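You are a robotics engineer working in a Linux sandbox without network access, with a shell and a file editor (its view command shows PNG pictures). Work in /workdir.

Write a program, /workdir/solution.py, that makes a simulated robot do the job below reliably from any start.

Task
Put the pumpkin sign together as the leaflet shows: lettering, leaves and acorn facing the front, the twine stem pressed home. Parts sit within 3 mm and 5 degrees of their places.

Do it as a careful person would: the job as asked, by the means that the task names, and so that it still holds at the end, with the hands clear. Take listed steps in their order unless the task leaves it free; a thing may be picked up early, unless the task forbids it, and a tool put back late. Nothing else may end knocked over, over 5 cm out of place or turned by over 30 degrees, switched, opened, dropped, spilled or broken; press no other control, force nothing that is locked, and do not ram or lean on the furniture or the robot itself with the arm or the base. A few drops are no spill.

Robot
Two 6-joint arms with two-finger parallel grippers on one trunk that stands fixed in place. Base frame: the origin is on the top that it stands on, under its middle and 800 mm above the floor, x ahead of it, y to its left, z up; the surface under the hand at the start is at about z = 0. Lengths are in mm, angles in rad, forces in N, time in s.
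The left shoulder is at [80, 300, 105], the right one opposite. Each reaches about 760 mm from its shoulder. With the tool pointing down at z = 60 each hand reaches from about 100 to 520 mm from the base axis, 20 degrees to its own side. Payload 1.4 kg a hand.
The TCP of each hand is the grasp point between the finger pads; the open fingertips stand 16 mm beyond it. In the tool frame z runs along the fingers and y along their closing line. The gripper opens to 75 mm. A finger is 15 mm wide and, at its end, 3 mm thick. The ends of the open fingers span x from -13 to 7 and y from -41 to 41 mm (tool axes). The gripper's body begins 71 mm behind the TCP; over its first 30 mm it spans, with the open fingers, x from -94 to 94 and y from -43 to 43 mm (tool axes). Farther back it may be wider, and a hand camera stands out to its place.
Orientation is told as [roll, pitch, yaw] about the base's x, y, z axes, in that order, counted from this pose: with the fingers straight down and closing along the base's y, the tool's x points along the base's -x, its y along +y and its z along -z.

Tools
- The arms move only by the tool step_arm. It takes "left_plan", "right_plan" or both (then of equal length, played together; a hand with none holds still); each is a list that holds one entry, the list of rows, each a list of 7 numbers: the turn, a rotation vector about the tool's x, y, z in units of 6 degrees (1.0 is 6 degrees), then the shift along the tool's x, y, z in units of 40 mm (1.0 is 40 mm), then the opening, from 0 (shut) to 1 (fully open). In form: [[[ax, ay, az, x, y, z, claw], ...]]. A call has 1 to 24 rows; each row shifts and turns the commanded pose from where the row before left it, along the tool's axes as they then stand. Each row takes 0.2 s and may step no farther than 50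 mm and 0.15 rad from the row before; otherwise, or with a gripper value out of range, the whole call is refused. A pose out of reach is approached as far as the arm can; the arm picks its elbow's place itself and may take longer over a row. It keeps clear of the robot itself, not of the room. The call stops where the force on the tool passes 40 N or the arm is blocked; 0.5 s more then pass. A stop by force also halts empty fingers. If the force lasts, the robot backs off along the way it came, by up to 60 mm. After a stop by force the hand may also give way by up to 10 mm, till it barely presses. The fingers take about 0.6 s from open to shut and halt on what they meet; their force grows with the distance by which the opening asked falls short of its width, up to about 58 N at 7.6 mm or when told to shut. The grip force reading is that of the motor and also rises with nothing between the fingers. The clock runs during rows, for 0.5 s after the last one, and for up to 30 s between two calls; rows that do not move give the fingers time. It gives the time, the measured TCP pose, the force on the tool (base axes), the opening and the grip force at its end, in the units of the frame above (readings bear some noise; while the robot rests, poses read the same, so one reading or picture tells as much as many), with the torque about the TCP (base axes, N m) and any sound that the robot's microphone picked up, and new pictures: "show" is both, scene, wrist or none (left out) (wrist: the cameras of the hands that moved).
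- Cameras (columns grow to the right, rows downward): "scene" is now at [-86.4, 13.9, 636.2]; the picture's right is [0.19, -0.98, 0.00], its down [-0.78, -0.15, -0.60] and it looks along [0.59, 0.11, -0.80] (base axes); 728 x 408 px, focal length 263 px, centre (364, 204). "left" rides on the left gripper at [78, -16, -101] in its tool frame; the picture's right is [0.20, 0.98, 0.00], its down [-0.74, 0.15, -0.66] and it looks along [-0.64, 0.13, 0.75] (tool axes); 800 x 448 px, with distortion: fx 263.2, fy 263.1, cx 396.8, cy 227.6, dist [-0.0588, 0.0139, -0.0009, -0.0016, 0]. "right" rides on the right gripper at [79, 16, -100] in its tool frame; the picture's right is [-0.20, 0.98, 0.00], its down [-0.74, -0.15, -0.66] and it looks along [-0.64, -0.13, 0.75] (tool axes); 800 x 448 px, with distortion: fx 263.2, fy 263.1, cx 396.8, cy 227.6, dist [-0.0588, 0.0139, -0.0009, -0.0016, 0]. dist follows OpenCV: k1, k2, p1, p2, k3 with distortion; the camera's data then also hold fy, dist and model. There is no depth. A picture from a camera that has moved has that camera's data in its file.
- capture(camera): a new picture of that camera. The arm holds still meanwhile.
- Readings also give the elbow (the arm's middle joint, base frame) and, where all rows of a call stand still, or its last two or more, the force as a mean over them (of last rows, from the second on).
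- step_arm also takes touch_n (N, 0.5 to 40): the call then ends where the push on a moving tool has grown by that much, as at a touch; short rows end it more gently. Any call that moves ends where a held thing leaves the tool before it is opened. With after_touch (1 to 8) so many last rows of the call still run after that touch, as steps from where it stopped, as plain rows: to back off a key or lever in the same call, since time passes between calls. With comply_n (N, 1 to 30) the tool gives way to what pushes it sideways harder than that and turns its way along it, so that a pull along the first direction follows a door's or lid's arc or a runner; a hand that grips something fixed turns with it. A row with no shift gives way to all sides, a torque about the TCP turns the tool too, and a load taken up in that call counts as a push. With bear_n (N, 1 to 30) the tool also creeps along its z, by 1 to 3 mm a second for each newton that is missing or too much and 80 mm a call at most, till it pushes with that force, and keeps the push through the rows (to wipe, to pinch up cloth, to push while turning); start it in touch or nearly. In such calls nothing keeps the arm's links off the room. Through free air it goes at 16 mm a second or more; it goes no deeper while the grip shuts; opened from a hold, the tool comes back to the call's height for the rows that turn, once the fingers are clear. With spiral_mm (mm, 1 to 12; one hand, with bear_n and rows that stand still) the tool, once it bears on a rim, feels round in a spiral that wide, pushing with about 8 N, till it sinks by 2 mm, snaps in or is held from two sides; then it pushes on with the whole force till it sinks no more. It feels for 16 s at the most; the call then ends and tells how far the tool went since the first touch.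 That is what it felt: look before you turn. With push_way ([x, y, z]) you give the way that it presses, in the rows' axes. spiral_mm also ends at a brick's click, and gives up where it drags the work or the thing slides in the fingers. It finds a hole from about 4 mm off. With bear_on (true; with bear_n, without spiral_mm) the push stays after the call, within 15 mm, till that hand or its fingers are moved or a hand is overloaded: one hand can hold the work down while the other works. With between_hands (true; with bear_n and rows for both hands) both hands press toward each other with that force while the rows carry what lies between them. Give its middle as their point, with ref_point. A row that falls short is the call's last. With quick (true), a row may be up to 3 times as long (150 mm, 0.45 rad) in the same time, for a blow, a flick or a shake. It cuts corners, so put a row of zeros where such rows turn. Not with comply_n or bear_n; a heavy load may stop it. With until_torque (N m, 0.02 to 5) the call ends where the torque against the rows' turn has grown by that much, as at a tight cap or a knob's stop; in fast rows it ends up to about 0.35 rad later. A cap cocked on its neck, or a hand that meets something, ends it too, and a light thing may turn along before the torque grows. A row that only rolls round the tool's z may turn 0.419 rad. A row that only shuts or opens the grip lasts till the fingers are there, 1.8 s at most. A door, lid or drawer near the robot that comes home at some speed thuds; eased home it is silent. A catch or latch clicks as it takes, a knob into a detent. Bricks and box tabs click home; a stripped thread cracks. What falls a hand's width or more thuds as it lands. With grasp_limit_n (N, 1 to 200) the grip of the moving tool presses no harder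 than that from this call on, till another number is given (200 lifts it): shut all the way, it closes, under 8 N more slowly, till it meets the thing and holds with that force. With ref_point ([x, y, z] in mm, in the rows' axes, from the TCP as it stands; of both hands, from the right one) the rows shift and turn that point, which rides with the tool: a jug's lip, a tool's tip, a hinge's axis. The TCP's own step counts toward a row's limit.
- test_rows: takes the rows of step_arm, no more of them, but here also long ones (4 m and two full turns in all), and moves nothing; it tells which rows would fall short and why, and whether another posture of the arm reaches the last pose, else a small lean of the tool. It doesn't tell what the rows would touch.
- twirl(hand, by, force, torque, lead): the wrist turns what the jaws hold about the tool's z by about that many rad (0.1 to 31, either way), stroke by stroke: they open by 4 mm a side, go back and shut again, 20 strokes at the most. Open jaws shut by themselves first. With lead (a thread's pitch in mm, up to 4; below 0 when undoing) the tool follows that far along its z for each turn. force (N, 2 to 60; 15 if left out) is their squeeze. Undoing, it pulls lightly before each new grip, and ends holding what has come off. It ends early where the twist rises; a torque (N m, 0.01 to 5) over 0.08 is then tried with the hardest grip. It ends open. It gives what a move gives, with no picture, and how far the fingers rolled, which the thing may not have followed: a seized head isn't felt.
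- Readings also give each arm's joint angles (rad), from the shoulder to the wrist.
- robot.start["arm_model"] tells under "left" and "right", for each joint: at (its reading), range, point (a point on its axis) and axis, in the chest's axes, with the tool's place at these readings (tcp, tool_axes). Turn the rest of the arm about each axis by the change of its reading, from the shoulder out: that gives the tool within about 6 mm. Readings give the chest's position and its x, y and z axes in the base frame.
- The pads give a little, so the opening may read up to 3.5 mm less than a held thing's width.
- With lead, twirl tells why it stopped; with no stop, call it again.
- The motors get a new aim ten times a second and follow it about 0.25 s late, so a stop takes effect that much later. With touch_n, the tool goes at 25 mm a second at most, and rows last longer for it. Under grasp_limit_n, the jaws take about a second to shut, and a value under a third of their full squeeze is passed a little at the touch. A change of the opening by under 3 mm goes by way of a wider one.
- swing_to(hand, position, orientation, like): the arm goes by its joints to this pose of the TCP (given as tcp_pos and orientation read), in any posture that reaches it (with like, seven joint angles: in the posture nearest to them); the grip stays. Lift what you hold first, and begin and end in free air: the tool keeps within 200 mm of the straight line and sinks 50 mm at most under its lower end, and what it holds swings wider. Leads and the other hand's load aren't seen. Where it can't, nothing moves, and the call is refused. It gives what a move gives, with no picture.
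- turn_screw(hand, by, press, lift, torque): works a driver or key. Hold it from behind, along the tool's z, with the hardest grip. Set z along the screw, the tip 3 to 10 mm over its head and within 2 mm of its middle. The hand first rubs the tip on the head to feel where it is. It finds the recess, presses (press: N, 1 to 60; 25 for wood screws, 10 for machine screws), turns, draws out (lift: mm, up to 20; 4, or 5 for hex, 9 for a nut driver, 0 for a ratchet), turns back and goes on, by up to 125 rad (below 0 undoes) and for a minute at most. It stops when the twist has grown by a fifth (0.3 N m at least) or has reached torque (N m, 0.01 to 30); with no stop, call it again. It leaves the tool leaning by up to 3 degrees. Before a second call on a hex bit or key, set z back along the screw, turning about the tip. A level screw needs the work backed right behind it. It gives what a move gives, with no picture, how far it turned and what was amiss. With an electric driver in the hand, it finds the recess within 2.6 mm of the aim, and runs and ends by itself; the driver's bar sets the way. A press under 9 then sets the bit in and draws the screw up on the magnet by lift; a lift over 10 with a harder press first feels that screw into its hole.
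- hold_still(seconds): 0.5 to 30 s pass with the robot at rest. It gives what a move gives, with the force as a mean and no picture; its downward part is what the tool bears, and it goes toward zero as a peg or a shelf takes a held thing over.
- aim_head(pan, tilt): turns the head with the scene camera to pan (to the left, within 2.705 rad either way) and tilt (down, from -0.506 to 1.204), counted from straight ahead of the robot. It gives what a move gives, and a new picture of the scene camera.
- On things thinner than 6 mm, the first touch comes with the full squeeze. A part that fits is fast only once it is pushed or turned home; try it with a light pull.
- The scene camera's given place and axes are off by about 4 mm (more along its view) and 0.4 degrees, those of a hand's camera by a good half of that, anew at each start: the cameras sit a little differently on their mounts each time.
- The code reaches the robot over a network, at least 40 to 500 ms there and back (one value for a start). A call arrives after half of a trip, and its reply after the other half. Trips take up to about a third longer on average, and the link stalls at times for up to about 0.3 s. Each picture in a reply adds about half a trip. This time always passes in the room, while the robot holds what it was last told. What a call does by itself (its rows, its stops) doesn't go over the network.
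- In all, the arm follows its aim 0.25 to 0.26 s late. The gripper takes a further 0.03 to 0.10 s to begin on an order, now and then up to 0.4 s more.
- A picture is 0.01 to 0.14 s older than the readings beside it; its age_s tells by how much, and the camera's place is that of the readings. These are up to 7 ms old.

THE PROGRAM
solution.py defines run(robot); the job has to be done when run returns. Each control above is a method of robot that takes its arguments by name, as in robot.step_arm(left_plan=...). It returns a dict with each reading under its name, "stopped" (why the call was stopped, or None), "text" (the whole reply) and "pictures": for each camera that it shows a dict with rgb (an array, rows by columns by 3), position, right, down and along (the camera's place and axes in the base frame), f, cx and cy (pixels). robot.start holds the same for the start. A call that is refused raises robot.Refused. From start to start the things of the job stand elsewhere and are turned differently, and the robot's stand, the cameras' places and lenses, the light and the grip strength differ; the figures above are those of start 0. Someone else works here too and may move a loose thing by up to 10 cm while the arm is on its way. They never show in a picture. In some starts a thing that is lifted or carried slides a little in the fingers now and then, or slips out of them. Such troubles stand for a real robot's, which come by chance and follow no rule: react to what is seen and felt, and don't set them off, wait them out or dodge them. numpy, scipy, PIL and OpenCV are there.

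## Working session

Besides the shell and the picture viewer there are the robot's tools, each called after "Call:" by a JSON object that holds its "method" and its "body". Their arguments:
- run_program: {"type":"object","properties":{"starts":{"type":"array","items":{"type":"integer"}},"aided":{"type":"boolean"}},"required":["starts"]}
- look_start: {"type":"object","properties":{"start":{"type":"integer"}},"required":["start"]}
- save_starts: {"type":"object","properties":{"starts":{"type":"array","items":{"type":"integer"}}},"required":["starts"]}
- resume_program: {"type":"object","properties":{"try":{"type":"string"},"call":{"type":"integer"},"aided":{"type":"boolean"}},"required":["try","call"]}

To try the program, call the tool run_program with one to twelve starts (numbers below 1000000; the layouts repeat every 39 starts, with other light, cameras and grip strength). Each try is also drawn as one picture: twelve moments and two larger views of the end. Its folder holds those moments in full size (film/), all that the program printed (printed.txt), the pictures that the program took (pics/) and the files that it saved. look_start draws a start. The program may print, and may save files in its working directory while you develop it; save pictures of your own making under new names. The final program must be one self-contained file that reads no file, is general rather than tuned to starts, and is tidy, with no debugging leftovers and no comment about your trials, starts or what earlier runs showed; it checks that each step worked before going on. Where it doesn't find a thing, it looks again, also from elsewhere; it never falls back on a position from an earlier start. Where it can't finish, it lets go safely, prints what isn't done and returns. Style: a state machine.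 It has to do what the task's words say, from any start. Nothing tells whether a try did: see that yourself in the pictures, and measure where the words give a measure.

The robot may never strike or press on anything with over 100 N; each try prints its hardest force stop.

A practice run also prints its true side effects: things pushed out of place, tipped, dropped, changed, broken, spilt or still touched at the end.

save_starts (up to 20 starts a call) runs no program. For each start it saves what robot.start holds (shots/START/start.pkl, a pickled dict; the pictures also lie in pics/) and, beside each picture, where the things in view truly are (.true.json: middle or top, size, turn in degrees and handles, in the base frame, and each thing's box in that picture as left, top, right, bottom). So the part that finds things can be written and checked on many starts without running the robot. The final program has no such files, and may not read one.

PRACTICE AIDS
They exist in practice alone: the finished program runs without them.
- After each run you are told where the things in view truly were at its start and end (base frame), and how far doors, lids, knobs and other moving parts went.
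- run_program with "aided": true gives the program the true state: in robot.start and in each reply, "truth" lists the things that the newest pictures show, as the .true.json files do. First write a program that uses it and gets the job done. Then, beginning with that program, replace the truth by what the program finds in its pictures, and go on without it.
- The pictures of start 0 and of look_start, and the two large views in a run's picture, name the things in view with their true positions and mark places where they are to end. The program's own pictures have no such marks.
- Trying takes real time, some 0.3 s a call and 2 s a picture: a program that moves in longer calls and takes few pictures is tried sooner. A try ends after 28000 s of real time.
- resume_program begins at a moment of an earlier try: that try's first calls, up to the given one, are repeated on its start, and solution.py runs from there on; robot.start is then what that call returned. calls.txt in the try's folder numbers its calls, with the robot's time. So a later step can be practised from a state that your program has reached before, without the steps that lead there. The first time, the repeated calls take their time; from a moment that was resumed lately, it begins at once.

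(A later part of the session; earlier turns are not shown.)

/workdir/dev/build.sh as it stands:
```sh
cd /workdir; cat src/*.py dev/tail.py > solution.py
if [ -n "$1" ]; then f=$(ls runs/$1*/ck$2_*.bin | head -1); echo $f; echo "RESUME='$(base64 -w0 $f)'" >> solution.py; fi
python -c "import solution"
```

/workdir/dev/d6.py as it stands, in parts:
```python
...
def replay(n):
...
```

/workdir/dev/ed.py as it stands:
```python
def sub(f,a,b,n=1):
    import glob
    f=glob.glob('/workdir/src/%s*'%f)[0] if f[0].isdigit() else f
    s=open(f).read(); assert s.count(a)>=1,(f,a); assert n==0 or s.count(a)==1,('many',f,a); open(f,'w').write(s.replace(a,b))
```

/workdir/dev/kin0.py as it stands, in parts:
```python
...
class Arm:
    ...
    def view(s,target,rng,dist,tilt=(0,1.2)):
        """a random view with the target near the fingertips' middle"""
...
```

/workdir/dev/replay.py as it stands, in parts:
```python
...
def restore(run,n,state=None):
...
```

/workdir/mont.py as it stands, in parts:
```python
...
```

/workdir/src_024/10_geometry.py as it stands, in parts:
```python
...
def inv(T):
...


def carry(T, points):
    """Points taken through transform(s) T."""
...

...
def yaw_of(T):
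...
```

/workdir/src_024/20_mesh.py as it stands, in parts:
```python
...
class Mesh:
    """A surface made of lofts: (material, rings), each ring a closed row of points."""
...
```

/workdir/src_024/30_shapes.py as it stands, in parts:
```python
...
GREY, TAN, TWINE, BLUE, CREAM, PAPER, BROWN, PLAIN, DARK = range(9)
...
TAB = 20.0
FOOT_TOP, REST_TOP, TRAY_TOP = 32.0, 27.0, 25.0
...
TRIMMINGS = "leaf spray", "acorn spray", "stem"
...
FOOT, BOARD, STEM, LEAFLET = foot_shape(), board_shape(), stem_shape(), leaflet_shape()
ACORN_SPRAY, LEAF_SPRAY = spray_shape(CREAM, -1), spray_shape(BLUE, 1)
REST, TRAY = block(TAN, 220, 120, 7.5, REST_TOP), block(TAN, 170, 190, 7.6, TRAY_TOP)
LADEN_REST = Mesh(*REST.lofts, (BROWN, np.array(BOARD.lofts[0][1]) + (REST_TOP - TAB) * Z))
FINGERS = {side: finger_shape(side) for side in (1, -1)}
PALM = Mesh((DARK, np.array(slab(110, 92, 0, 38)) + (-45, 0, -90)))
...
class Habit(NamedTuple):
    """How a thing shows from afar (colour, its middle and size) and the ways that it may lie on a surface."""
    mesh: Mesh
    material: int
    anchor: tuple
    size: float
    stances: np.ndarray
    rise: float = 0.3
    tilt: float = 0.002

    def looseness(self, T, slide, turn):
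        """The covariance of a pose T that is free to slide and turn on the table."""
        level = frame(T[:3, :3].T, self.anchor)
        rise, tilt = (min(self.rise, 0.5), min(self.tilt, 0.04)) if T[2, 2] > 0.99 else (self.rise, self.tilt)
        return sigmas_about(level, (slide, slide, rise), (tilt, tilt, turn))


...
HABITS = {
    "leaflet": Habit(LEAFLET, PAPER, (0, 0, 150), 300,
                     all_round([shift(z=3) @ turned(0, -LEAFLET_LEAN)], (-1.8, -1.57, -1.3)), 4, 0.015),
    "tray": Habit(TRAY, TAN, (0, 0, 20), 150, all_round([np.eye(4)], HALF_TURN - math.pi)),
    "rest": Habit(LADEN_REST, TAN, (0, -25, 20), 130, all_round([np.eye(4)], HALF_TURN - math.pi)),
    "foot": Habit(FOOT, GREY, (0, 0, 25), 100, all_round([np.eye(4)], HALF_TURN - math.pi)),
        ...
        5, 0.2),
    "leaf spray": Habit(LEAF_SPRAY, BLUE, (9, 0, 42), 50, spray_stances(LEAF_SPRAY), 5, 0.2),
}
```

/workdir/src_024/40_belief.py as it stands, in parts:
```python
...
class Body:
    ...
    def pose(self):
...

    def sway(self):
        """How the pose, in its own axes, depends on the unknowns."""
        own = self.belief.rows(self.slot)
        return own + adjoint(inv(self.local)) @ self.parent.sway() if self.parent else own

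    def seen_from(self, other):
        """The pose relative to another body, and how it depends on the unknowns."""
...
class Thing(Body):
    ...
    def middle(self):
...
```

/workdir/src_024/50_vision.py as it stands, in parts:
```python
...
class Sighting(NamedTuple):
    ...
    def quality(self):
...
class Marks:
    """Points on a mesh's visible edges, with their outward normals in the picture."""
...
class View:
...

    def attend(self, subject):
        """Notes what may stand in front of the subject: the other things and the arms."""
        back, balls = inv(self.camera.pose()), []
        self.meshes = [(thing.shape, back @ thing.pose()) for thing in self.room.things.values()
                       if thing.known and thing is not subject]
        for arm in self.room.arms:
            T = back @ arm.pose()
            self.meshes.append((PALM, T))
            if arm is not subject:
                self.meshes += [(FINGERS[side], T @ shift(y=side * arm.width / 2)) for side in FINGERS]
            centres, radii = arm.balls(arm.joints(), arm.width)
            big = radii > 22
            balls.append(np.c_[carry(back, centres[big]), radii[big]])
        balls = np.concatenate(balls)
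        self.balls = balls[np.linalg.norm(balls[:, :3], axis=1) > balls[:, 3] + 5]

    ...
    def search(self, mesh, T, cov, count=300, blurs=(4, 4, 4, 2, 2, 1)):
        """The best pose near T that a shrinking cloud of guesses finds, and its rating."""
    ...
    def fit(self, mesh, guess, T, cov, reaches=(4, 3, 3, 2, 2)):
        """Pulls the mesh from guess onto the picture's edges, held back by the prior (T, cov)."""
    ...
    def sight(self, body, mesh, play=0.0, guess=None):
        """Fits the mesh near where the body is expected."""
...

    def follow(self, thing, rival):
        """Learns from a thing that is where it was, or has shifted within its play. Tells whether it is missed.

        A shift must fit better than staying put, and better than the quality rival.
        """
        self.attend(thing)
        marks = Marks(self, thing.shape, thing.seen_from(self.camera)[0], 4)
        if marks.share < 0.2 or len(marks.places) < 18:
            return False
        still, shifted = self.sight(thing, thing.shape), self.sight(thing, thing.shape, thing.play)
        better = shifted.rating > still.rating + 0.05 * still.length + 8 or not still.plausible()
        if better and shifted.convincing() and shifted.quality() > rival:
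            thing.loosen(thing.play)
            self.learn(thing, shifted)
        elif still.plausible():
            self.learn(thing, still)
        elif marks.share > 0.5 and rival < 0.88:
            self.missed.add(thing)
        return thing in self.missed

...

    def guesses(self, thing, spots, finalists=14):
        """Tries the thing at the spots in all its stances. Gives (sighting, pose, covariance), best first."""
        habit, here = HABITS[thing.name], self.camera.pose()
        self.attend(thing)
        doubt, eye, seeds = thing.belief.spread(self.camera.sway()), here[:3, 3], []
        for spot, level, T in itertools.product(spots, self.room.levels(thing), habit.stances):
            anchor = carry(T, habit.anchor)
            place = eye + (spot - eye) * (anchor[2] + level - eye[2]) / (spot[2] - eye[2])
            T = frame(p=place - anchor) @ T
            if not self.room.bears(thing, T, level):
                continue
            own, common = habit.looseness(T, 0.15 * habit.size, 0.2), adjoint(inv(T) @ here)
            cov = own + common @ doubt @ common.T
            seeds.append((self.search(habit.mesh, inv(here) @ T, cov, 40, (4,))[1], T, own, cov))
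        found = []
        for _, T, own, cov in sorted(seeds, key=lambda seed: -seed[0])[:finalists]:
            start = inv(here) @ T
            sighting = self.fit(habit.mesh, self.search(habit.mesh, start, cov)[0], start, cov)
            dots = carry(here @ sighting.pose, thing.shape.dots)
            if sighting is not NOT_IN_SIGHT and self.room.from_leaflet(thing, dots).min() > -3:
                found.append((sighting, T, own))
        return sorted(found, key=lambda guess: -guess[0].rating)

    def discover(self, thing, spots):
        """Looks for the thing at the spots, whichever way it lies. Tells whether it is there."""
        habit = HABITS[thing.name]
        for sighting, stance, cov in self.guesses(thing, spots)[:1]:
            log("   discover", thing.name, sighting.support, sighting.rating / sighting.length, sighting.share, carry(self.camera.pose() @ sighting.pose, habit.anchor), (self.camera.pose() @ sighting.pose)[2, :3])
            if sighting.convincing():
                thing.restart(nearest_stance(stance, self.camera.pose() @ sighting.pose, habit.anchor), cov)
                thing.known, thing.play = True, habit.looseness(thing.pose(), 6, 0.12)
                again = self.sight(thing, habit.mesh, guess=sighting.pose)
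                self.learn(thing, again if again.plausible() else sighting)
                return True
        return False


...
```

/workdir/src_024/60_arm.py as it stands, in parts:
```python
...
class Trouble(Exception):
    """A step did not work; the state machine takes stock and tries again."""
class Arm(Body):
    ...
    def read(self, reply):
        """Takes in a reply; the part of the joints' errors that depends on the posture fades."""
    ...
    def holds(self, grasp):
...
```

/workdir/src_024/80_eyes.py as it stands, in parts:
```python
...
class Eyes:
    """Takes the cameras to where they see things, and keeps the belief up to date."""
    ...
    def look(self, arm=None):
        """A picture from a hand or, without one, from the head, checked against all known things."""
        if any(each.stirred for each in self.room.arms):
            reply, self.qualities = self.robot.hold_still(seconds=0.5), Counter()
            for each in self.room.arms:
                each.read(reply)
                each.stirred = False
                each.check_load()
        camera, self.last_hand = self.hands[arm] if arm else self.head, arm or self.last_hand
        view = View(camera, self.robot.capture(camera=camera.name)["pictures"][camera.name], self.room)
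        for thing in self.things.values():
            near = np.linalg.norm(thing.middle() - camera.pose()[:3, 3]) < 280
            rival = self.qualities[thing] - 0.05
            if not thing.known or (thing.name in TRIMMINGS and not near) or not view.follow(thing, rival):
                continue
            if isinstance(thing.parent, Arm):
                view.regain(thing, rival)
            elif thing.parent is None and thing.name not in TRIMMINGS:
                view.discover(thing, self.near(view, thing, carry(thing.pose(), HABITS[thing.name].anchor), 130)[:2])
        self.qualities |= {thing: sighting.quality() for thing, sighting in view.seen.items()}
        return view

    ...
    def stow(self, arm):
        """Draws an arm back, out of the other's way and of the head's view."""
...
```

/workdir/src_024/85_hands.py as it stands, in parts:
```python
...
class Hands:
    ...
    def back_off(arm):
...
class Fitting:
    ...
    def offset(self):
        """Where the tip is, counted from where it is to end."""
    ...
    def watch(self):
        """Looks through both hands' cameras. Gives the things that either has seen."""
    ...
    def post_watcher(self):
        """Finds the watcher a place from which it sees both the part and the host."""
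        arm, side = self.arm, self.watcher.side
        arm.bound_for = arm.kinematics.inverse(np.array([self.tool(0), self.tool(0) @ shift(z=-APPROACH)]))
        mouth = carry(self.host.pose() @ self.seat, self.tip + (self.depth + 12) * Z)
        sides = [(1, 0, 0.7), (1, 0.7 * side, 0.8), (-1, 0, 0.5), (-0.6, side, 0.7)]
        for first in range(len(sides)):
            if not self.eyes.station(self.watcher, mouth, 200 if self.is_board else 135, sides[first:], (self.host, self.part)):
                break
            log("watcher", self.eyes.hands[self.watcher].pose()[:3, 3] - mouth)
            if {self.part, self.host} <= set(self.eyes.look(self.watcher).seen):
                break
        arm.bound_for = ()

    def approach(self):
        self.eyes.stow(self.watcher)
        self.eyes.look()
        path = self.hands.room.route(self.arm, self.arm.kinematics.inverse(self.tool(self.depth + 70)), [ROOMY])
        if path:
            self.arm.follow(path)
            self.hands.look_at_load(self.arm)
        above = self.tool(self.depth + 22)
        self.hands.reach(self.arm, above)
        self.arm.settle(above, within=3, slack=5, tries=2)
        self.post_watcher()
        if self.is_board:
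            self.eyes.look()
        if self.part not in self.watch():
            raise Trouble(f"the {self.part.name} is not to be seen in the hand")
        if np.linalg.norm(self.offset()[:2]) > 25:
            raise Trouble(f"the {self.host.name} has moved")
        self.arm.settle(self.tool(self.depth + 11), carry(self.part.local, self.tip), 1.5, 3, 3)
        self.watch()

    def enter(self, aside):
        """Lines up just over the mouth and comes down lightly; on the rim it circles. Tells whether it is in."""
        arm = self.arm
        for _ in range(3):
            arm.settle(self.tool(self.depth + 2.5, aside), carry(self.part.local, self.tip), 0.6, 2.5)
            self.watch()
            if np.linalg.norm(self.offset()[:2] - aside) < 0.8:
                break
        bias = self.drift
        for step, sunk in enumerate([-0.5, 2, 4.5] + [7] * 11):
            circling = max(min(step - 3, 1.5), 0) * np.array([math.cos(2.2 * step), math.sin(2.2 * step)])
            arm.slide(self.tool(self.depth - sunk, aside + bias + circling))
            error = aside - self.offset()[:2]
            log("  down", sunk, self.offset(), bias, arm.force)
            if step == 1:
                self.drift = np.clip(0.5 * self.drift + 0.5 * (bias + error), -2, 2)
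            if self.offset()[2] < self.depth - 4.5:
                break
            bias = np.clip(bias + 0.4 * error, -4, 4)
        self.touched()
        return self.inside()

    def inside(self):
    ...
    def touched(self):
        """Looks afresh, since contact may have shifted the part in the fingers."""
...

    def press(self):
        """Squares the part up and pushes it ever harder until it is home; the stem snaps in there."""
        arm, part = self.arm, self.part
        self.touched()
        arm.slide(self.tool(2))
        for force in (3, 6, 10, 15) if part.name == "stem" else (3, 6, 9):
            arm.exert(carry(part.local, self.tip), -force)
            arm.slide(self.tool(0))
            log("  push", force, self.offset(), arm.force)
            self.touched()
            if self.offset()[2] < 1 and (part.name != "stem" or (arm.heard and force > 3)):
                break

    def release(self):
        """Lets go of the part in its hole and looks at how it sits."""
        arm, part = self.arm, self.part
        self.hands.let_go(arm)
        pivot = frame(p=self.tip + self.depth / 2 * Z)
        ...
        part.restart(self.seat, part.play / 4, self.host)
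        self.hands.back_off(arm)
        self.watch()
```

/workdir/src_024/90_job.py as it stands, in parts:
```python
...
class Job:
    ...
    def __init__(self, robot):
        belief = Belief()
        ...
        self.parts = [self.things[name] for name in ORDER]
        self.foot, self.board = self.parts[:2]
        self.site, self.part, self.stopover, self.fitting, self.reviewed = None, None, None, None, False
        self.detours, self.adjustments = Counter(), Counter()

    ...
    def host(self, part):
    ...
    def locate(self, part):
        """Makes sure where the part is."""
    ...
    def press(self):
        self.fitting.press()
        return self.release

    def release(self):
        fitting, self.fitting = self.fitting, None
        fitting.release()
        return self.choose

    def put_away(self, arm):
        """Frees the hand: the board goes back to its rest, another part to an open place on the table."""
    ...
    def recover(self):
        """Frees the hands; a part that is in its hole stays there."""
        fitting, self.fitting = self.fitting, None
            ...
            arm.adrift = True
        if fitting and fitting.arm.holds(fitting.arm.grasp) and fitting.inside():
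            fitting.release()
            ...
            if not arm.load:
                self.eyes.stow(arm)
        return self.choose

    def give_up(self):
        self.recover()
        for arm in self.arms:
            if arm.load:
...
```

```bash
cd /workdir && cat > /tmp/fix1.py <<'EOF'
exec(open('dev/ed.py').read())
# 1 order by visible size
sub('50','''    def follow(self, thing, rival):
        """Learns from a thing that is where it was, or has shifted within its play. Tells whether it is missed.

        A shift must fit better than staying put, and better than the quality rival.
        """
        self.attend(thing)
        marks = Marks(self, thing.shape, thing.seen_from(self.camera)[0], 4)
''','''    def expected(self, thing):
        """The marks of a thing where it is thought to be."""
        self.attend(thing)
        return Marks(self, thing.shape, thing.seen_from(self.camera)[0], 4)

    def follow(self, thing, rival):
        """Learns from a thing that is where it was, or has shifted within its play. Tells whether it is missed.

        A shift must fit better than staying put, and better than the quality rival.
        """
        marks = self.expected(thing)
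''')
sub('80','''        for thing in self.things.values():
            near = np.linalg.norm(thing.middle() - camera.pose()[:3, 3]) < 280
            rival = self.qualities[thing] - 0.05
            if not thing.known or (thing.name in TRIMMINGS and not near) or not view.follow(thing, rival):
                continue
''','''        things = [thing for thing in self.things.values() if thing.known and
                  (thing.name not in TRIMMINGS or np.linalg.norm(thing.middle() - camera.pose()[:3, 3]) < 280)]
        for thing in sorted(things, key=lambda thing: -len(view.expected(thing).places)):
            rival = self.qualities[thing] - 0.05
            if not view.follow(thing, rival):
                continue
''')
sub('80','''"""A picture from a hand or, without one, from the head, checked against all known things."""''',
 '''"""A picture from a hand or else from the head, checked against the known things, the plainest first."""''')
# 2 laden figures
sub('30','''LADEN_REST = Mesh(*REST.lofts, (BROWN, np.array(BOARD.lofts[0][1]) + (REST_TOP - TAB) * Z))
''','''LADEN = {name: Mesh(*shape.lofts, (BROWN, np.array(BOARD.lofts[0][1]) + (top - TAB) * Z))
         for name, shape, top in (("rest", REST, REST_TOP), ("foot", FOOT, FOOT_TOP))}
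''')
sub('30','''    mesh: Mesh
    material: int
''','''    material: int
''')
for a in 'LEAFLET, ','TRAY, ','LADEN_REST, ','FOOT, ','BOARD, ','STEM, ','ACORN_SPRAY, ','LEAF_SPRAY, ':
    sub('30','Habit('+a,'Habit(')
sub('50','''    def attend(self, subject):
        """Notes what may stand in front of the subject: the other things and the arms."""
        back, balls = inv(self.camera.pose()), []
        self.meshes = [(thing.shape, back @ thing.pose()) for thing in self.room.things.values()
                       if thing.known and thing is not subject]
''','''    def attend(self, subject, astray=False):
        """Notes what may stand in front of the subject: the arms and the other things, less its riders if astray."""
        back, balls = inv(self.camera.pose()), []
        self.meshes = [(thing.shape, back @ thing.pose()) for thing in self.room.things.values()
                       if thing.known and thing is not subject and not (astray and thing.rides_on(subject))]
''')
sub('40','''    def sway(self):
        """How the pose, in its own axes''','''    def rides_on(self, other):
        return self.parent is not None and (self.parent is other or self.parent.rides_on(other))

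    def sway(self):
        """How the pose, in its own axes''')
sub('50','''        self.attend(thing)
        tint[tint > 0.1]''','''        self.attend(thing, True)
        tint[tint > 0.1]''')
sub('50','''    def guesses(self, thing, spots, finalists=14):
        """Tries the thing at the spots in all its stances. Gives (sighting, pose, covariance), best first."""
        habit, here = HABITS[thing.name], self.camera.pose()
        self.attend(thing)
''','''    def figure(self, thing):
        """The mesh to look for: the thing's own, with the board if that stands in it."""
        return LADEN[thing.name] if self.room.things["board"].parent is thing else thing.shape

    def guesses(self, thing, spots, finalists=14):
        """Tries the thing at the spots in all its stances. Gives (sighting, pose, covariance), best first."""
        habit, mesh, here = HABITS[thing.name], self.figure(thing), self.camera.pose()
        self.attend(thing, True)
''')
sub('50','self.search(habit.mesh, inv(here)','self.search(mesh, inv(here)')
sub('50','self.fit(habit.mesh, self.search(habit.mesh, start','self.fit(mesh, self.search(mesh, start')
sub('50','self.sight(thing, habit.mesh, guess','self.sight(thing, self.figure(thing), guess')
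sub('90','''        self.foot, self.board = self.parts[:2]
''','''        self.foot, self.board = self.parts[:2]
        self.board.parent = self.things["rest"]
''')
# 3 approach
sub('85','''        """Finds the watcher a place from which it sees both the part and the host."""
        arm, side = self.arm, self.watcher.side
''','''        """Finds the watcher a place from which it sees both the part and the host. Gives the things seen."""
        arm, side, seen = self.arm, self.watcher.side, set()
''')
sub('85','''            if {self.part, self.host} <= set(self.eyes.look(self.watcher).seen):
                break
        arm.bound_for = ()
''','''            view = self.eyes.look(self.watcher)
            seen.update(view.seen)
            if self.part in view.seen and self.host in view.seen:
                break
        arm.bound_for = ()
        return seen
''')
sub('85','''        self.post_watcher()
        if self.is_board:
            self.eyes.look()
        if self.part not in self.watch():
            raise Trouble(f"the {self.part.name} is not to be seen in the hand")
''','''        seen = self.post_watcher()
        if self.is_board:
            seen.update(self.eyes.look().seen)
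        for thing in {self.part, self.host} - seen - self.watch():
            raise Trouble(f"the {thing.name} is not where it should be")
''')
# 4 press
sub('85','''    def press(self):
        """Squares the part up and pushes it ever harder until it is home; the stem snaps in there."""
        arm, part = self.arm, self.part
        self.touched()
''','''    def check_inside(self):
        """Makes sure that the part is in its hole; if it seems not to be, looks again from elsewhere."""
        self.touched()
        if not self.inside():
            self.eyes.look()
            self.post_watcher()
            self.watch()
        if not self.inside():
            raise Trouble(f"the {self.part.name} is not in its hole")

    def snapped(self):
        return self.part.name == "stem" and "click" in self.arm.heard

    def press(self):
        """Squares the part up and pushes it ever harder until it is home; the stem snaps in there."""
        arm, part = self.arm, self.part
        self.check_inside()
''')
sub('85','''            self.touched()
            if self.offset()[2] < 1 and (part.name != "stem" or (arm.heard and force > 3)):''','''            self.check_inside()
            if self.offset()[2] < 1 and (part.name != "stem" or (self.snapped() and force > 3)):''')
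sub('85','''        """Lets go of the part in its hole and looks at how it sits."""''','''        """Lets go of the part in its hole and looks at how it sits. Gives the things seen."""''')
sub('85','''        self.hands.back_off(arm)
        self.watch()''','''        self.hands.back_off(arm)
        return self.watch()''')
sub('90','''        fitting.release()
        return self.choose

    def put_away''','''        seen = fitting.release()
        for thing in fitting.host, fitting.part:
            if thing not in seen:
                self.locate(thing)
        return self.choose

    def put_away''')
sub('90','''            fitting.press()
            return fitting.release()
''','''            fitting.press()
            fitting.release()
            return
''')
sub('90','''        """Frees the hands; a part that is in its hole stays there."""''','''        """Frees the hands, leaving a part that is in its hole there, and looks where its host is."""''')
sub('90','''fitting.arm.holds(fitting.arm.grasp) and fitting.inside():''','''fitting.arm.holds(fitting.arm.grasp) and (fitting.inside() or fitting.snapped()):''')
sub('90','''                self.eyes.stow(arm)
        return self.choose

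    def give_up''','''                self.eyes.stow(arm)
        if fitting:
            self.locate(fitting.host)
        return self.choose

    def give_up''')
EOF
python /tmp/fix1.py && sh dev/build.sh && grep -h "!!" runs/02[34]*/log.txt | sed 's/^ *[0-9]* *[0-9]* //' | sort | uniq -c; grep -n "habit.mesh\|\.mesh\b\|LADEN_REST" src/*.py dev/*.py | head
```

```text
     23 !! None snap False
      3 !! None thud False
      1 !! stopped (right hand): the held thing left the tool; the commanded pose is now the measured one None False
      1 !! stopped in row 12 (right hand): the held thing left the tool; the commanded pose is now the measured one None False
```

```bash
cd /workdir && cat > /tmp/fix2.py <<'EOF'
exec(open('dev/ed.py').read())
sub('85','"click" in self.arm.heard','"snap" in self.arm.heard')
sub('85','''        for thing in {self.part, self.host} - seen - self.watch():
            raise Trouble(f"the {thing.name} is not where it should be")
''','''        if not {self.part, self.host} <= seen | self.watch():
            raise Trouble(f"the {self.part.name} or the {self.host.name} is not where it should be")
''')
EOF
python /tmp/fix2.py && sh dev/build.sh && cat dev/common.py; grep -n "STATE\|MISSED.*foot\|TROUBLE" runs/024_start137/log.txt | cut -c1-170 | sed -n 1,60p
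```

```text
import sys,os,pickle,json,glob,time
os.environ.setdefault('OMP_NUM_THREADS','1');os.environ.setdefault('OPENBLAS_NUM_THREADS','1')
sys.path.insert(0,'/workdir')
for _f in sorted(glob.glob('/workdir/src/*.py')): exec(compile(open(_f).read(),_f,'exec'))
from mont import grid as grid_
np.set_printoptions(suppress=True,linewidth=170,precision=3)
def cam_T(p): return frame(Rotation.from_matrix(np.c_[p['right'],p['down'],p['along']]).as_matrix(),p['position'])
def read_T(r,h): return frame(Rotation.from_euler('xyz',r[h+'_orientation']).as_matrix()@FINGERS_DOWN,r[h+'_tcp_pos'])
def Km(p): return np.array([[p['f'],0,p['cx']],[0,p.get('fy',p['f']),p['cy']],[0,0,1.]])
def proj_raw(p,P):
    x=P[...,0]/P[...,2];y=P[...,1]/P[...,2];k1,k2,p1,p2,_=p.get('dist',np.zeros(5));r=x*x+y*y;s=1+k1*r+k2*r*r
    return np.stack([(x*s+2*p1*x*y+p2*(r+2*x*x))*p['f']+p['cx'],(y*s+p1*(r+2*y*y)+2*p2*x*y)*p.get('fy',p['f'])+p['cy']],-1)
def ortho(p,Tcam,Tplane,xr,yr,res):
    u,v=np.meshgrid(np.arange(xr[0],xr[1],res),np.arange(yr[1],yr[0],-res))
    P=carry(inv(Tcam)@Tplane,np.c_[u.ravel(),v.ravel(),0*u.ravel()]); uv=proj_raw(p,P).astype('f4'); uv[P[:,2]<10]=-9
    uv=uv.reshape(u.shape+(2,)); return cv2.remap(p['rgb'],uv[...,0],uv[...,1],cv2.INTER_CUBIC)
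def gam(im,g=.7): return (255*(np.clip(im,0,255)/255.)**g).astype('uint8')
def save(im,n='a'): cv2.imwrite(f'/workdir/v/{n}.jpg',np.ascontiguousarray(im[:,:,::-1]),[1,92])
def draw(view,rgb,things,z=2,crop=None,size=None,flip=True):
    im=cv2.resize(gam(rgb),None,fx=z,fy=z,interpolation=cv2.INTER_CUBIC); c=view.camera
    for t in things:
        if isinstance(t,tuple): mesh,T=t
        else:
            if not t.known: continue
            view.attend(t); mesh,T=t.shape,t.seen_from(c)[0]
        m=Marks(view,mesh,T,2.5/min(z,2)*1.5)
        for u in (c.project(carry(T,m.places))+.5)*z-.5: cv2.circle(im,(int(round(u[0])),int(round(u[1]))),1 if z>2 else 0,(0,255,0),-1)
    if crop is not None:
        u=np.clip(c.project(carry(inv(c.pose()),crop))*z,np.array(size)/2,np.array(im.shape[1::-1])-np.array(size)/2); im=cv2.getRectSubPix(im,size,(float(int(u[0])),float(int(u[1]))))
    return np.ascontiguousarray(im[::-1,::-1]) if flip and c.parent else im
def log(*a): pass
1:   0   0 STATE wake None
4:   9  19 STATE survey None
42:  66 220 STATE lay_out None
49:  66 220 STATE choose None
50:  66 220 STATE fetch foot
62:  85 257 STATE deliver foot
68:  97 274 STATE choose foot
69:  97 274 STATE fetch board
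82: 123 316 STATE deliver board
98: 155 377 STATE deliver board
100: 155 377 STATE insert board
137: 207 451 STATE press board
153: 223 469 STATE release board
155: 229 480    look 62 left tray:1.00/0.46/0.1 stem:0.85/0.28/0.2 MISSED foot
159: 230 480 STATE choose board
161: 230 480 STATE fetch stem
174: 259 537 STATE deliver stem
177: 259 537 STATE insert stem
179: 260 537    look 69 scene tray:0.88/0.29/0.0 rest:0.99/0.45/0.0 leafl:0.99/0.70/0.1 MISSED foot,board
212: 304 611 STATE press stem
233: 324 634 STATE release stem
239: 331 645 STATE choose stem
242: 331 645 STATE fetch acorn spray
245: 337 663 STATE move_aside acorn spray
257: 362 705 STATE deliver acorn spray
262: 376 727 STATE choose acorn spray
265: 376 727 STATE fetch acorn spray
277: 396 761 STATE deliver acorn spray
285: 410 795    look 108 right rest:0.97/0.28/1.6 leaf:0.81/-0.01/0.7 acorn:0.67/0.02/1.2 leafl:1.00/0.78/0.5 MISSED foot,board
288: 413 799    look 109 right rest:0.94/0.25/0.8 leaf:0.87/0.00/0.2 acorn:0.70/0.03/0.2 leafl:1.00/0.79/0.6 MISSED foot,board
297: 429 819 STATE deliver acorn spray
301: 429 819 STATE insert acorn spray
303: 432 829    look 113 scene tray:0.88/0.36/0.0 rest:0.99/0.44/0.0 leafl:0.99/0.75/0.1 MISSED foot,board
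316: 451 866    look 118 left tray:0.62/0.19/1.8 acorn:0.71/0.22/0.8 MISSED stem,foot,board
318: 452 866    look 119 left tray:0.60/0.17/0.2 acorn:0.70/0.21/0.0 MISSED stem,foot,board
322: 457 875    look 121 left acorn:0.70/0.18/0.8 MISSED stem,foot,board
327: 464 883    look 123 left tray:0.63/0.11/0.8 acorn:0.72/0.18/0.8 MISSED stem,foot,board
334: 470 891    look 125 left acorn:0.73/0.20/0.5 MISSED stem,foot,board
340: 474 897 STATE press acorn spray
342: 476 899    look 127 left acorn:0.70/0.23/0.7 MISSED stem,foot,board
347: 481 905    look 129 left tray:0.66/0.22/0.4 acorn:0.71/0.23/0.4 MISSED foot,board
350: 482 905 STATE release acorn spray
353: 488 915    look 131 left  MISSED stem,acorn spray,foot,board
356: 489 915 STATE choose acorn spray
360: 489 915 STATE fetch leaf spray
364: 499 941    look 134 right tray:0.99/0.57/1.7 rest:0.80/0.09/2.6 leaf:0.79/-0.06/1.5 leafl:1.00/0.82/2.4 MISSED foot,board
367: 502 945    look 135 right tray:0.90/0.51/1.7 rest:0.80/0.12/3.8 leaf:0.81/-0.05/1.5 leafl:1.00/0.84/3.2 MISSED foot,board
374: 511 956    look 136 right tray:1.00/0.75/0.3 rest:0.87/0.09/1.1 leaf:0.66/-0.01/0.9 leafl:1.00/0.83/0.8 MISSED foot,board
375: 511 956 STATE deliver leaf spray
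380: 511 956 STATE insert leaf spray
382: 512 956    look 137 scene tray:0.88/0.31/0.0 rest:0.99/0.46/0.0 leafl:0.99/0.76/0.0 MISSED foot,board
413: 550 1022 STATE press leaf spray
422: 558 1030 STATE release leaf spray
427: 565 1040 STATE choose leaf spray
432: 565 1040 STATE review None
434: 570 1055    look 157 left tray:0.91/0.45/2.5 rest:0.96/0.20/3.1 leafl:1.00/0.91/2.2 MISSED acorn spray,leaf spray,stem,board,foot
437: 576 1069    look 159 left tray:0.71/0.40/1.8 rest:0.96/0.40/1.9 MISSED acorn spray,leaf spray,stem,board,foot
448: 610 1160    look 168 right tray:0.97/0.47/2.6 rest:0.96/0.31/5.8 leafl:1.00/0.87/4.6 MISSED foot
471: 664 1300 TROUBLE not to be seen: stem
472: 664 1300 STATE recover None
```

```bash
cd /workdir && cat > /tmp/t5.py <<'EOF'
exec(open('/workdir/dev/replay.py').read())
for n in (62,63,69,72,75,108,109,113,118,134,135,157,159):
    job,view,rgb=restore('024_start137',n)
    foot=job.foot; before=foot.pose()[:3,3].copy()
    if not view.follow(foot,0): print(n,view.camera.name,'not missed',foot in view.seen); continue
    t0=time.time()
    sp=Eyes.near(view,foot,carry(foot.pose(),HABITS['foot'].anchor),130)[:2]
    g=view.guesses(foot,sp)[:1]
    ok=view.discover(foot,sp)
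    print(n,view.camera.name,len(sp),ok,[(round(s.support,2),round(s.quality(),2),round(s.share,2)) for s,_,_ in g],before,foot.pose()[:3,3],round(math.degrees(yaw_of(foot.pose())),1),round(time.time()-t0,1))
EOF
python /tmp/t5.py; grep -i "foot" runs/024_start137/*.txt | grep -v "^runs/024_start137/log" | head -5 | cut -c1-300
```

```text
62 left 2 True [(np.float32(0.87), np.float32(1.0), np.float64(0.56))] [101.523  78.497   0.164] [132.518  75.692   0.037] -94.1 1.6
63 right not missed False
69 scene 1 True [(np.float32(0.96), np.float32(1.26), np.float64(1.0))] [102.058  78.275   0.374] [132.308  75.617   0.009] -94.3 1.0
72 left not missed False
75 left not missed False
108 right 1 True [(np.float32(0.83), np.float32(0.95), np.float64(0.89))] [101.776  78.164   0.397] [132.694  74.608  -0.179] -94.0 1.0
109 right 2 True [(np.float32(0.54), np.float32(0.55), np.float64(0.9))] [101.748  78.15    0.401] [132.733  74.67   -0.16 ] -94.1 1.4
113 scene 1 True [(np.float32(0.92), np.float32(1.2), np.float64(1.0))] [101.737  78.149   0.407] [132.24   75.299   0.017] -94.0 0.9
118 left 2 True [(np.float32(0.43), np.float32(0.43), np.float64(0.98))] [101.764  78.143   0.419] [131.805  76.121   0.106] -94.3 1.7
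134 right 2 True [(np.float32(0.85), np.float32(0.97), np.float64(0.87))] [101.868  78.145   0.434] [132.737  74.305  -0.099] -94.1 1.4
135 right 2 True [(np.float32(0.79), np.float32(0.92), np.float64(0.87))] [101.843  78.146   0.437] [132.654  74.785  -0.132] -94.2 1.3
157 left 1 True [(np.float32(0.84), np.float32(1.1), np.float64(1.0))] [101.867  78.145   0.427] [132.604  75.365   0.013] -94.1 1.1
159 left 1 True [(np.float32(0.88), np.float32(1.13), np.float64(1.0))] [101.881  78.138   0.43 ] [132.749  75.221  -0.024] -94.0 1.1
```

Call:
{"method": "run_program", "body": {"starts": [127,136,143,144,145,146,147,148,149,150,151,152]}}

```text
start 127: the program ran to its end; ended at 935 s after 470 calls; force stops 0; side effects: none; picture: runs/025_start127/film.png
truly, at the start (base frame, mm): slotted sign foot middle [219.0, 136.0, 16.0], turned -67.0 degrees; pumpkin-shaped sign board middle [337.0, 365.0, 87.0], turned -84.0 degrees; acorn spray middle [355.0, 106.0, 16.0], turned -27.0 degrees; leaf spray middle [273.0, -96.0, 51.0], turned -76.0 degrees; twine stem middle [367.0, -17.0, 39.0], turned 14.0 degrees; fabric maple leaf middle [402.0, -302.0, 0.0], its own corners [[419.0, -342.0, 0.0], [423.0, -264.0, 0.0], [379.0, -258.0, 0.0], [374.0, -343.0, 0.0]], 100% lying open; sign rest middle [337.0, 366.0, 14.0], turned -84.0 degrees; fabric maple leaf middle [517.0, -335.0, 0.0], its own corners [[538.0, -374.0, 0.0], [535.0, -295.0, 0.0], [490.0, -294.0, 0.0], [493.0, -379.0, 0.0]], 100% lying open; fabric maple leaf middle [332.0, -401.0, 0.0], its own corners [[334.0, -445.0, 0.0], [366.0, -372.0, 0.0], [326.0, -351.0, 0.0], [292.0, -430.0, 0.0]], 100% lying open; fabric maple leaf middle [265.0, -313.0, 0.0], its own corners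 [[306.0, -299.0, 0.0], [228.0, -289.0, 0.0], [219.0, -333.0, 0.0], [304.0, -344.0, 0.0]], 100% lying open; fabric maple leaf middle [447.0, -437.0, 0.0], its own corners [[452.0, -481.0, 0.0], [479.0, -407.0, 0.0], [438.0, -388.0, 0.0], [408.0, -468.0, 0.0]], 100% lying open; sign leaflet middle [591.0, 155.0, 133.0], turned -90.0 degrees; large pine cone middle [625.0, -284.0, 31.0], turned 0.0 degrees; sign trimmings board middle [332.0, -82.0, 13.0], turned -76.0 degrees; fabric maple leaf middle [565.0, -469.0, 0.0], its own corners [[532.0, -440.0, 0.0], [562.0, -513.0, 0.0], [605.0, -498.0, 0.0], [572.0, -419.0, 0.0]], 100% lying open; fabric maple leaf middle [259.0, -508.0, 0.0], its own corners [[302.0, -509.0, 0.0], [233.0, -472.0, 0.0], [209.0, -510.0, 0.0], [285.0, -550.0, 0.0]], 100% lying open
truly, at the end (base frame, mm): slotted sign foot middle [155.0, -2.0, 16.0], turned -90.0 degrees; pumpkin-shaped sign board middle [155.0, -2.0, 92.0], turned -90.0 degrees; acorn spray middle [147.0, 54.0, 198.0], turned -90.0 degrees; leaf spray middle [155.0, -57.0, 198.0], turned -90.0 degrees; twine stem middle [155.0, -1.0, 178.0], turned 113.0 degrees; sign rest middle [337.0, 366.0, 14.0], turned -84.0 degrees; fabric maple leaf middle [332.0, -401.0, 0.0], its own corners [[334.0, -445.0, 0.0], [366.0, -372.0, 0.0], [326.0, -351.0, 0.0], [292.0, -430.0, 0.0]], 100% lying open; fabric maple leaf middle [259.0, -508.0, 0.0], its own corners [[302.0, -509.0, 0.0], [233.0, -472.0, 0.0], [209.0, -510.0, 0.0], [285.0, -550.0, 0.0]], 100% lying open; fabric maple leaf middle [265.0, -313.0, 0.0], its own corners [[306.0, -299.0, 0.0], [228.0, -289.0, 0.0], [219.0, -333.0, 0.0], [304.0, -344.0, 0.0]], 100% lying open; mini pumpkin middle [330.0, 595.0, 36.0],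 turned -5.0 degrees; tall foam gourd middle [320.0, 667.0, 75.0], turned -76.0 degrees; wooden crate middle [300.0, 660.0, 55.0], turned 0.0 degrees; fabric maple leaf middle [402.0, -302.0, 0.0], its own corners [[419.0, -342.0, 0.0], [423.0, -264.0, 0.0], [379.0, -258.0, 0.0], [374.0, -343.0, 0.0]], 100% lying open; fabric maple leaf middle [447.0, -437.0, 0.0], its own corners [[452.0, -481.0, 0.0], [479.0, -407.0, 0.0], [438.0, -388.0, 0.0], [408.0, -468.0, 0.0]], 100% lying open
truly, parts that move: middle bench drawer slides from 0 (shut) to 360 (open) mm: 0 at the start, 0 to 0 on the way, 0 at the end; right bench drawer slides from 0 (shut) to 360 (open) mm: 0 at the start, 0 to 0 on the way, 0 at the end; lantern door turns from 0 (shut) to 120 (open) degrees: 0 at the start, 0 to 0 on the way, 0 at the end
not to be seen: acorn spray
The sign is put together.
real 1533 cpu 302 {'aim_head': 2, 'step_arm': 560, 'hold_still': 104, 'capture': 231, 'swing_to': 11}

start 136: the program ran to its end; ended at 607 s after 353 calls; force stops 0; side effects: none; picture: runs/025_start136/film.png
truly, at the start (base frame, mm): slotted sign foot middle [212.0, 188.0, 16.0], turned 124.0 degrees; pumpkin-shaped sign board middle [286.0, 437.0, 87.0], turned -92.0 degrees; acorn spray middle [113.0, -41.0, 16.0], turned -55.0 degrees; leaf spray middle [230.0, -55.0, 51.0], turned -90.0 degrees; twine stem middle [340.0, 0.0, 39.0], turned 0.0 degrees; fabric maple leaf middle [352.0, -252.0, 0.0], its own corners [[369.0, -292.0, 0.0], [373.0, -214.0, 0.0], [329.0, -208.0, 0.0], [324.0, -293.0, 0.0]], 100% lying open; fabric maple leaf middle [467.0, -285.0, 0.0], its own corners [[488.0, -324.0, 0.0], [485.0, -245.0, 0.0], [440.0, -244.0, 0.0], [443.0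, -329.0, 0.0]], 100% lying open; sign leaflet middle [504.0, 138.0, 133.0], turned -90.0 degrees; fabric maple leaf middle [397.0, -387.0, 0.0], its own corners [[402.0, -431.0, 0.0], [429.0, -357.0, 0.0], [388.0, -338.0, 0.0], [358.0, -418.0, 0.0]], 100% lying open; fabric maple leaf middle [282.0, -351.0, 0.0], its own corners [[284.0, -395.0, 0.0], [316.0, -322.0, 0.0], [276.0, -301.0, 0.0], [242.0, -380.0, 0.0]], 100% lying open; fabric maple leaf middle [515.0, -419.0, 0.0], its own corners [[482.0, -390.0, 0.0], [512.0, -463.0, 0.0], [555.0, -448.0, 0.0], [522.0, -369.0, 0.0]], 100% lying open; large pine cone middle [575.0, -234.0, 31.0], turned 0.0 degrees; fabric maple leaf middle [215.0, -263.0, 0.0], its own corners [[256.0, -249.0, 0.0], [178.0, -239.0, 0.0], [169.0, -283.0, 0.0], [254.0, -294.0, 0.0]], 100% lying open; large pine cone middle [620.0, -306.0, 33.0], turned 70.0 degrees; large pine cone middle [605.0, -400.0, 35.0], turned 140.0 degrees; sign rest middle [286.0, 437.0, 14.0], turned -92.0 degrees
truly, at the end (base frame, mm): slotted sign foot middle [131.0, 101.0, 16.0], turned 90.0 degrees; pumpkin-shaped sign board middle [131.0, 101.0, 92.0], turned -91.0 degrees; acorn spray middle [113.0, -41.0, 16.0], turned -55.0 degrees; leaf spray middle [230.0, -55.0, 51.0], turned -90.0 degrees; twine stem middle [131.0, 101.0, 178.0], turned 123.0 degrees; sign rest middle [286.0, 437.0, 14.0], turned -92.0 degrees; fabric maple leaf middle [209.0, -458.0, 0.0], its own corners [[252.0, -459.0, 0.0], [183.0, -422.0, 0.0], [159.0, -460.0, 0.0], [235.0, -500.0, 0.0]], 100% lying open; fabric maple leaf middle [282.0, -351.0, 0.0], its own corners [[284.0, -395.0, 0.0], [316.0, -322.0, 0.0], [276.0, -301.0, 0.0], [242.0, -380.0, 0.0]], 100% lying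 open; fabric maple leaf middle [215.0, -263.0, 0.0], its own corners [[256.0, -249.0, 0.0], [178.0, -239.0, 0.0], [169.0, -283.0, 0.0], [254.0, -294.0, 0.0]], 100% lying open; fabric maple leaf middle [397.0, -387.0, 0.0], its own corners [[402.0, -431.0, 0.0], [429.0, -357.0, 0.0], [388.0, -338.0, 0.0], [358.0, -418.0, 0.0]], 100% lying open; mini pumpkin middle [280.0, 645.0, 36.0], turned -5.0 degrees; fabric maple leaf middle [352.0, -252.0, 0.0], its own corners [[369.0, -292.0, 0.0], [373.0, -214.0, 0.0], [329.0, -208.0, 0.0], [324.0, -293.0, 0.0]], 100% lying open; tall foam gourd middle [270.0, 717.0, 75.0], turned -76.0 degrees; wooden crate middle [250.0, 710.0, 55.0], turned 0.0 degrees; fabric maple leaf middle [467.0, -285.0, 0.0], its own corners [[488.0, -324.0, 0.0], [485.0, -245.0, 0.0], [440.0, -244.0, 0.0], [443.0, -329.0, 0.0]], 100% lying open
truly, parts that move: middle bench drawer slides from 0 (shut) to 360 (open) mm: 0 at the start, 0 to 0 on the way, 0 at the end; lantern door turns from 0 (shut) to 120 (open) degrees: 0 at the start, 0 to 0 on the way, 0 at the end; right bench drawer slides from 0 (shut) to 360 (open) mm: 0 at the start, 0 to 0 on the way, 0 at the end
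there is no way to pick up the acorn spray
there is no way to pick up the acorn spray
there is no way to pick up the acorn spray
there is no way to pick up the acorn spray
there is no way to pick up the acorn spray
there is no way to pick up the acorn spray
there is no way to pick up the acorn spray
there is no way to pick up the acorn spray
there is no way to pick up the acorn spray
there is no way to pick up the acorn spray
Not in place: acorn spray, leaf spray
real 1038 cpu 119 {'aim_head': 3, 'step_arm': 449, 'hold_still': 83, 'capture': 183, 'swing_to': 11}

start 143: the program ran to its end; ended at 994 s after 586 calls; force stops 0; side effects: none; picture: runs/025_start143/film.png
truly, at the start (base frame, mm): slotted sign foot middle [203.0, -32.0, 16.0], turned -11.0 degrees; pumpkin-shaped sign board middle [343.0, 258.0, 87.0], turned -106.0 degrees; acorn spray middle [408.0, -48.0, 11.0], turned -171.0 degrees; leaf spray middle [247.0, -226.0, 51.0], turned -93.0 degrees; twine stem middle [418.0, -99.0, 11.0], turned -34.0 degrees; sign rest middle [343.0, 258.0, 14.0], turned -106.0 degrees; sign trimmings board middle [307.0, -229.0, 13.0], turned -93.0 degrees; fabric maple leaf middle [402.0, -402.0, 0.0], its own corners [[419.0, -442.0, 0.0], [423.0, -364.0, 0.0], [379.0, -358.0, 0.0], [374.0, -443.0, 0.0]], 100% lying open; fabric maple leaf middle [517.0, -435.0, 0.0], its own corners [[538.0, -474.0, 0.0], [535.0, -395.0, 0.0], [490.0, -394.0, 0.0], [493.0, -479.0, 0.0]], 100% lying open; fabric maple leaf middle [265.0, -413.0, 0.0], its own corners [[306.0, -399.0, 0.0], [228.0, -389.0, 0.0], [219.0, -433.0, 0.0], [304.0, -444.0, 0.0]], 100% lying open; fabric maple leaf middle [332.0, -501.0, 0.0], its own corners [[334.0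, -545.0, 0.0], [366.0, -472.0, 0.0], [326.0, -451.0, 0.0], [292.0, -530.0, 0.0]], 100% lying open; mini pumpkin middle [540.0, 495.0, 36.0], turned 141.0 degrees; large pine cone middle [625.0, -384.0, 31.0], turned 0.0 degrees; fabric maple leaf middle [447.0, -537.0, 0.0], its own corners [[452.0, -581.0, 0.0], [479.0, -507.0, 0.0], [438.0, -488.0, 0.0], [408.0, -568.0, 0.0]], 100% lying open; tall foam gourd middle [320.0, 567.0, 75.0], turned -76.0 degrees; wooden crate middle [300.0, 560.0, 55.0], turned 0.0 degrees
truly, at the end (base frame, mm): slotted sign foot middle [237.0, 0.0, 16.0], turned -90.0 degrees; pumpkin-shaped sign board middle [237.0, -1.0, 92.0], turned -90.0 degrees; acorn spray middle [229.0, 55.0, 198.0], turned -90.0 degrees; leaf spray middle [237.0, -57.0, 198.0], turned -90.0 degrees; twine stem middle [237.0, -1.0, 178.0], turned 138.0 degrees; mini pumpkin middle [267.0, 480.0, 36.0], turned 118.0 degrees; tall foam gourd middle [320.0, 567.0, 75.0], turned -76.0 degrees; mini pumpkin middle [330.0, 495.0, 36.0], turned -5.0 degrees; wooden crate middle [300.0, 560.0, 55.0], turned 0.0 degrees; fabric maple leaf middle [265.0, -413.0, 0.0], its own corners [[306.0, -399.0, 0.0], [228.0, -389.0, 0.0], [219.0, -433.0, 0.0], [304.0, -444.0, 0.0]], 100% lying open; fabric maple leaf middle [332.0, -501.0, 0.0], its own corners [[334.0, -545.0, 0.0], [366.0, -472.0, 0.0], [326.0, -451.0, 0.0], [292.0, -530.0, 0.0]], 100% lying open; fabric maple leaf middle [402.0, -402.0, 0.0], its own corners [[419.0, -442.0, 0.0], [423.0, -364.0, 0.0], [379.0, -358.0, 0.0], [374.0, -443.0, 0.0]], 100% lying open; sign trimmings board middle [307.0, -229.0, 13.0], turned -93.0 degrees; sign rest middle [343.0, 258.0, 14.0], turned -106.0 degrees; fabric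 maple leaf middle [259.0, -608.0, 0.0], its own corners [[302.0, -609.0, 0.0], [233.0, -572.0, 0.0], [209.0, -610.0, 0.0], [285.0, -650.0, 0.0]], 100% lying open; fabric maple leaf middle [447.0, -537.0, 0.0], its own corners [[452.0, -581.0, 0.0], [479.0, -507.0, 0.0], [438.0, -488.0, 0.0], [408.0, -568.0, 0.0]], 100% lying open
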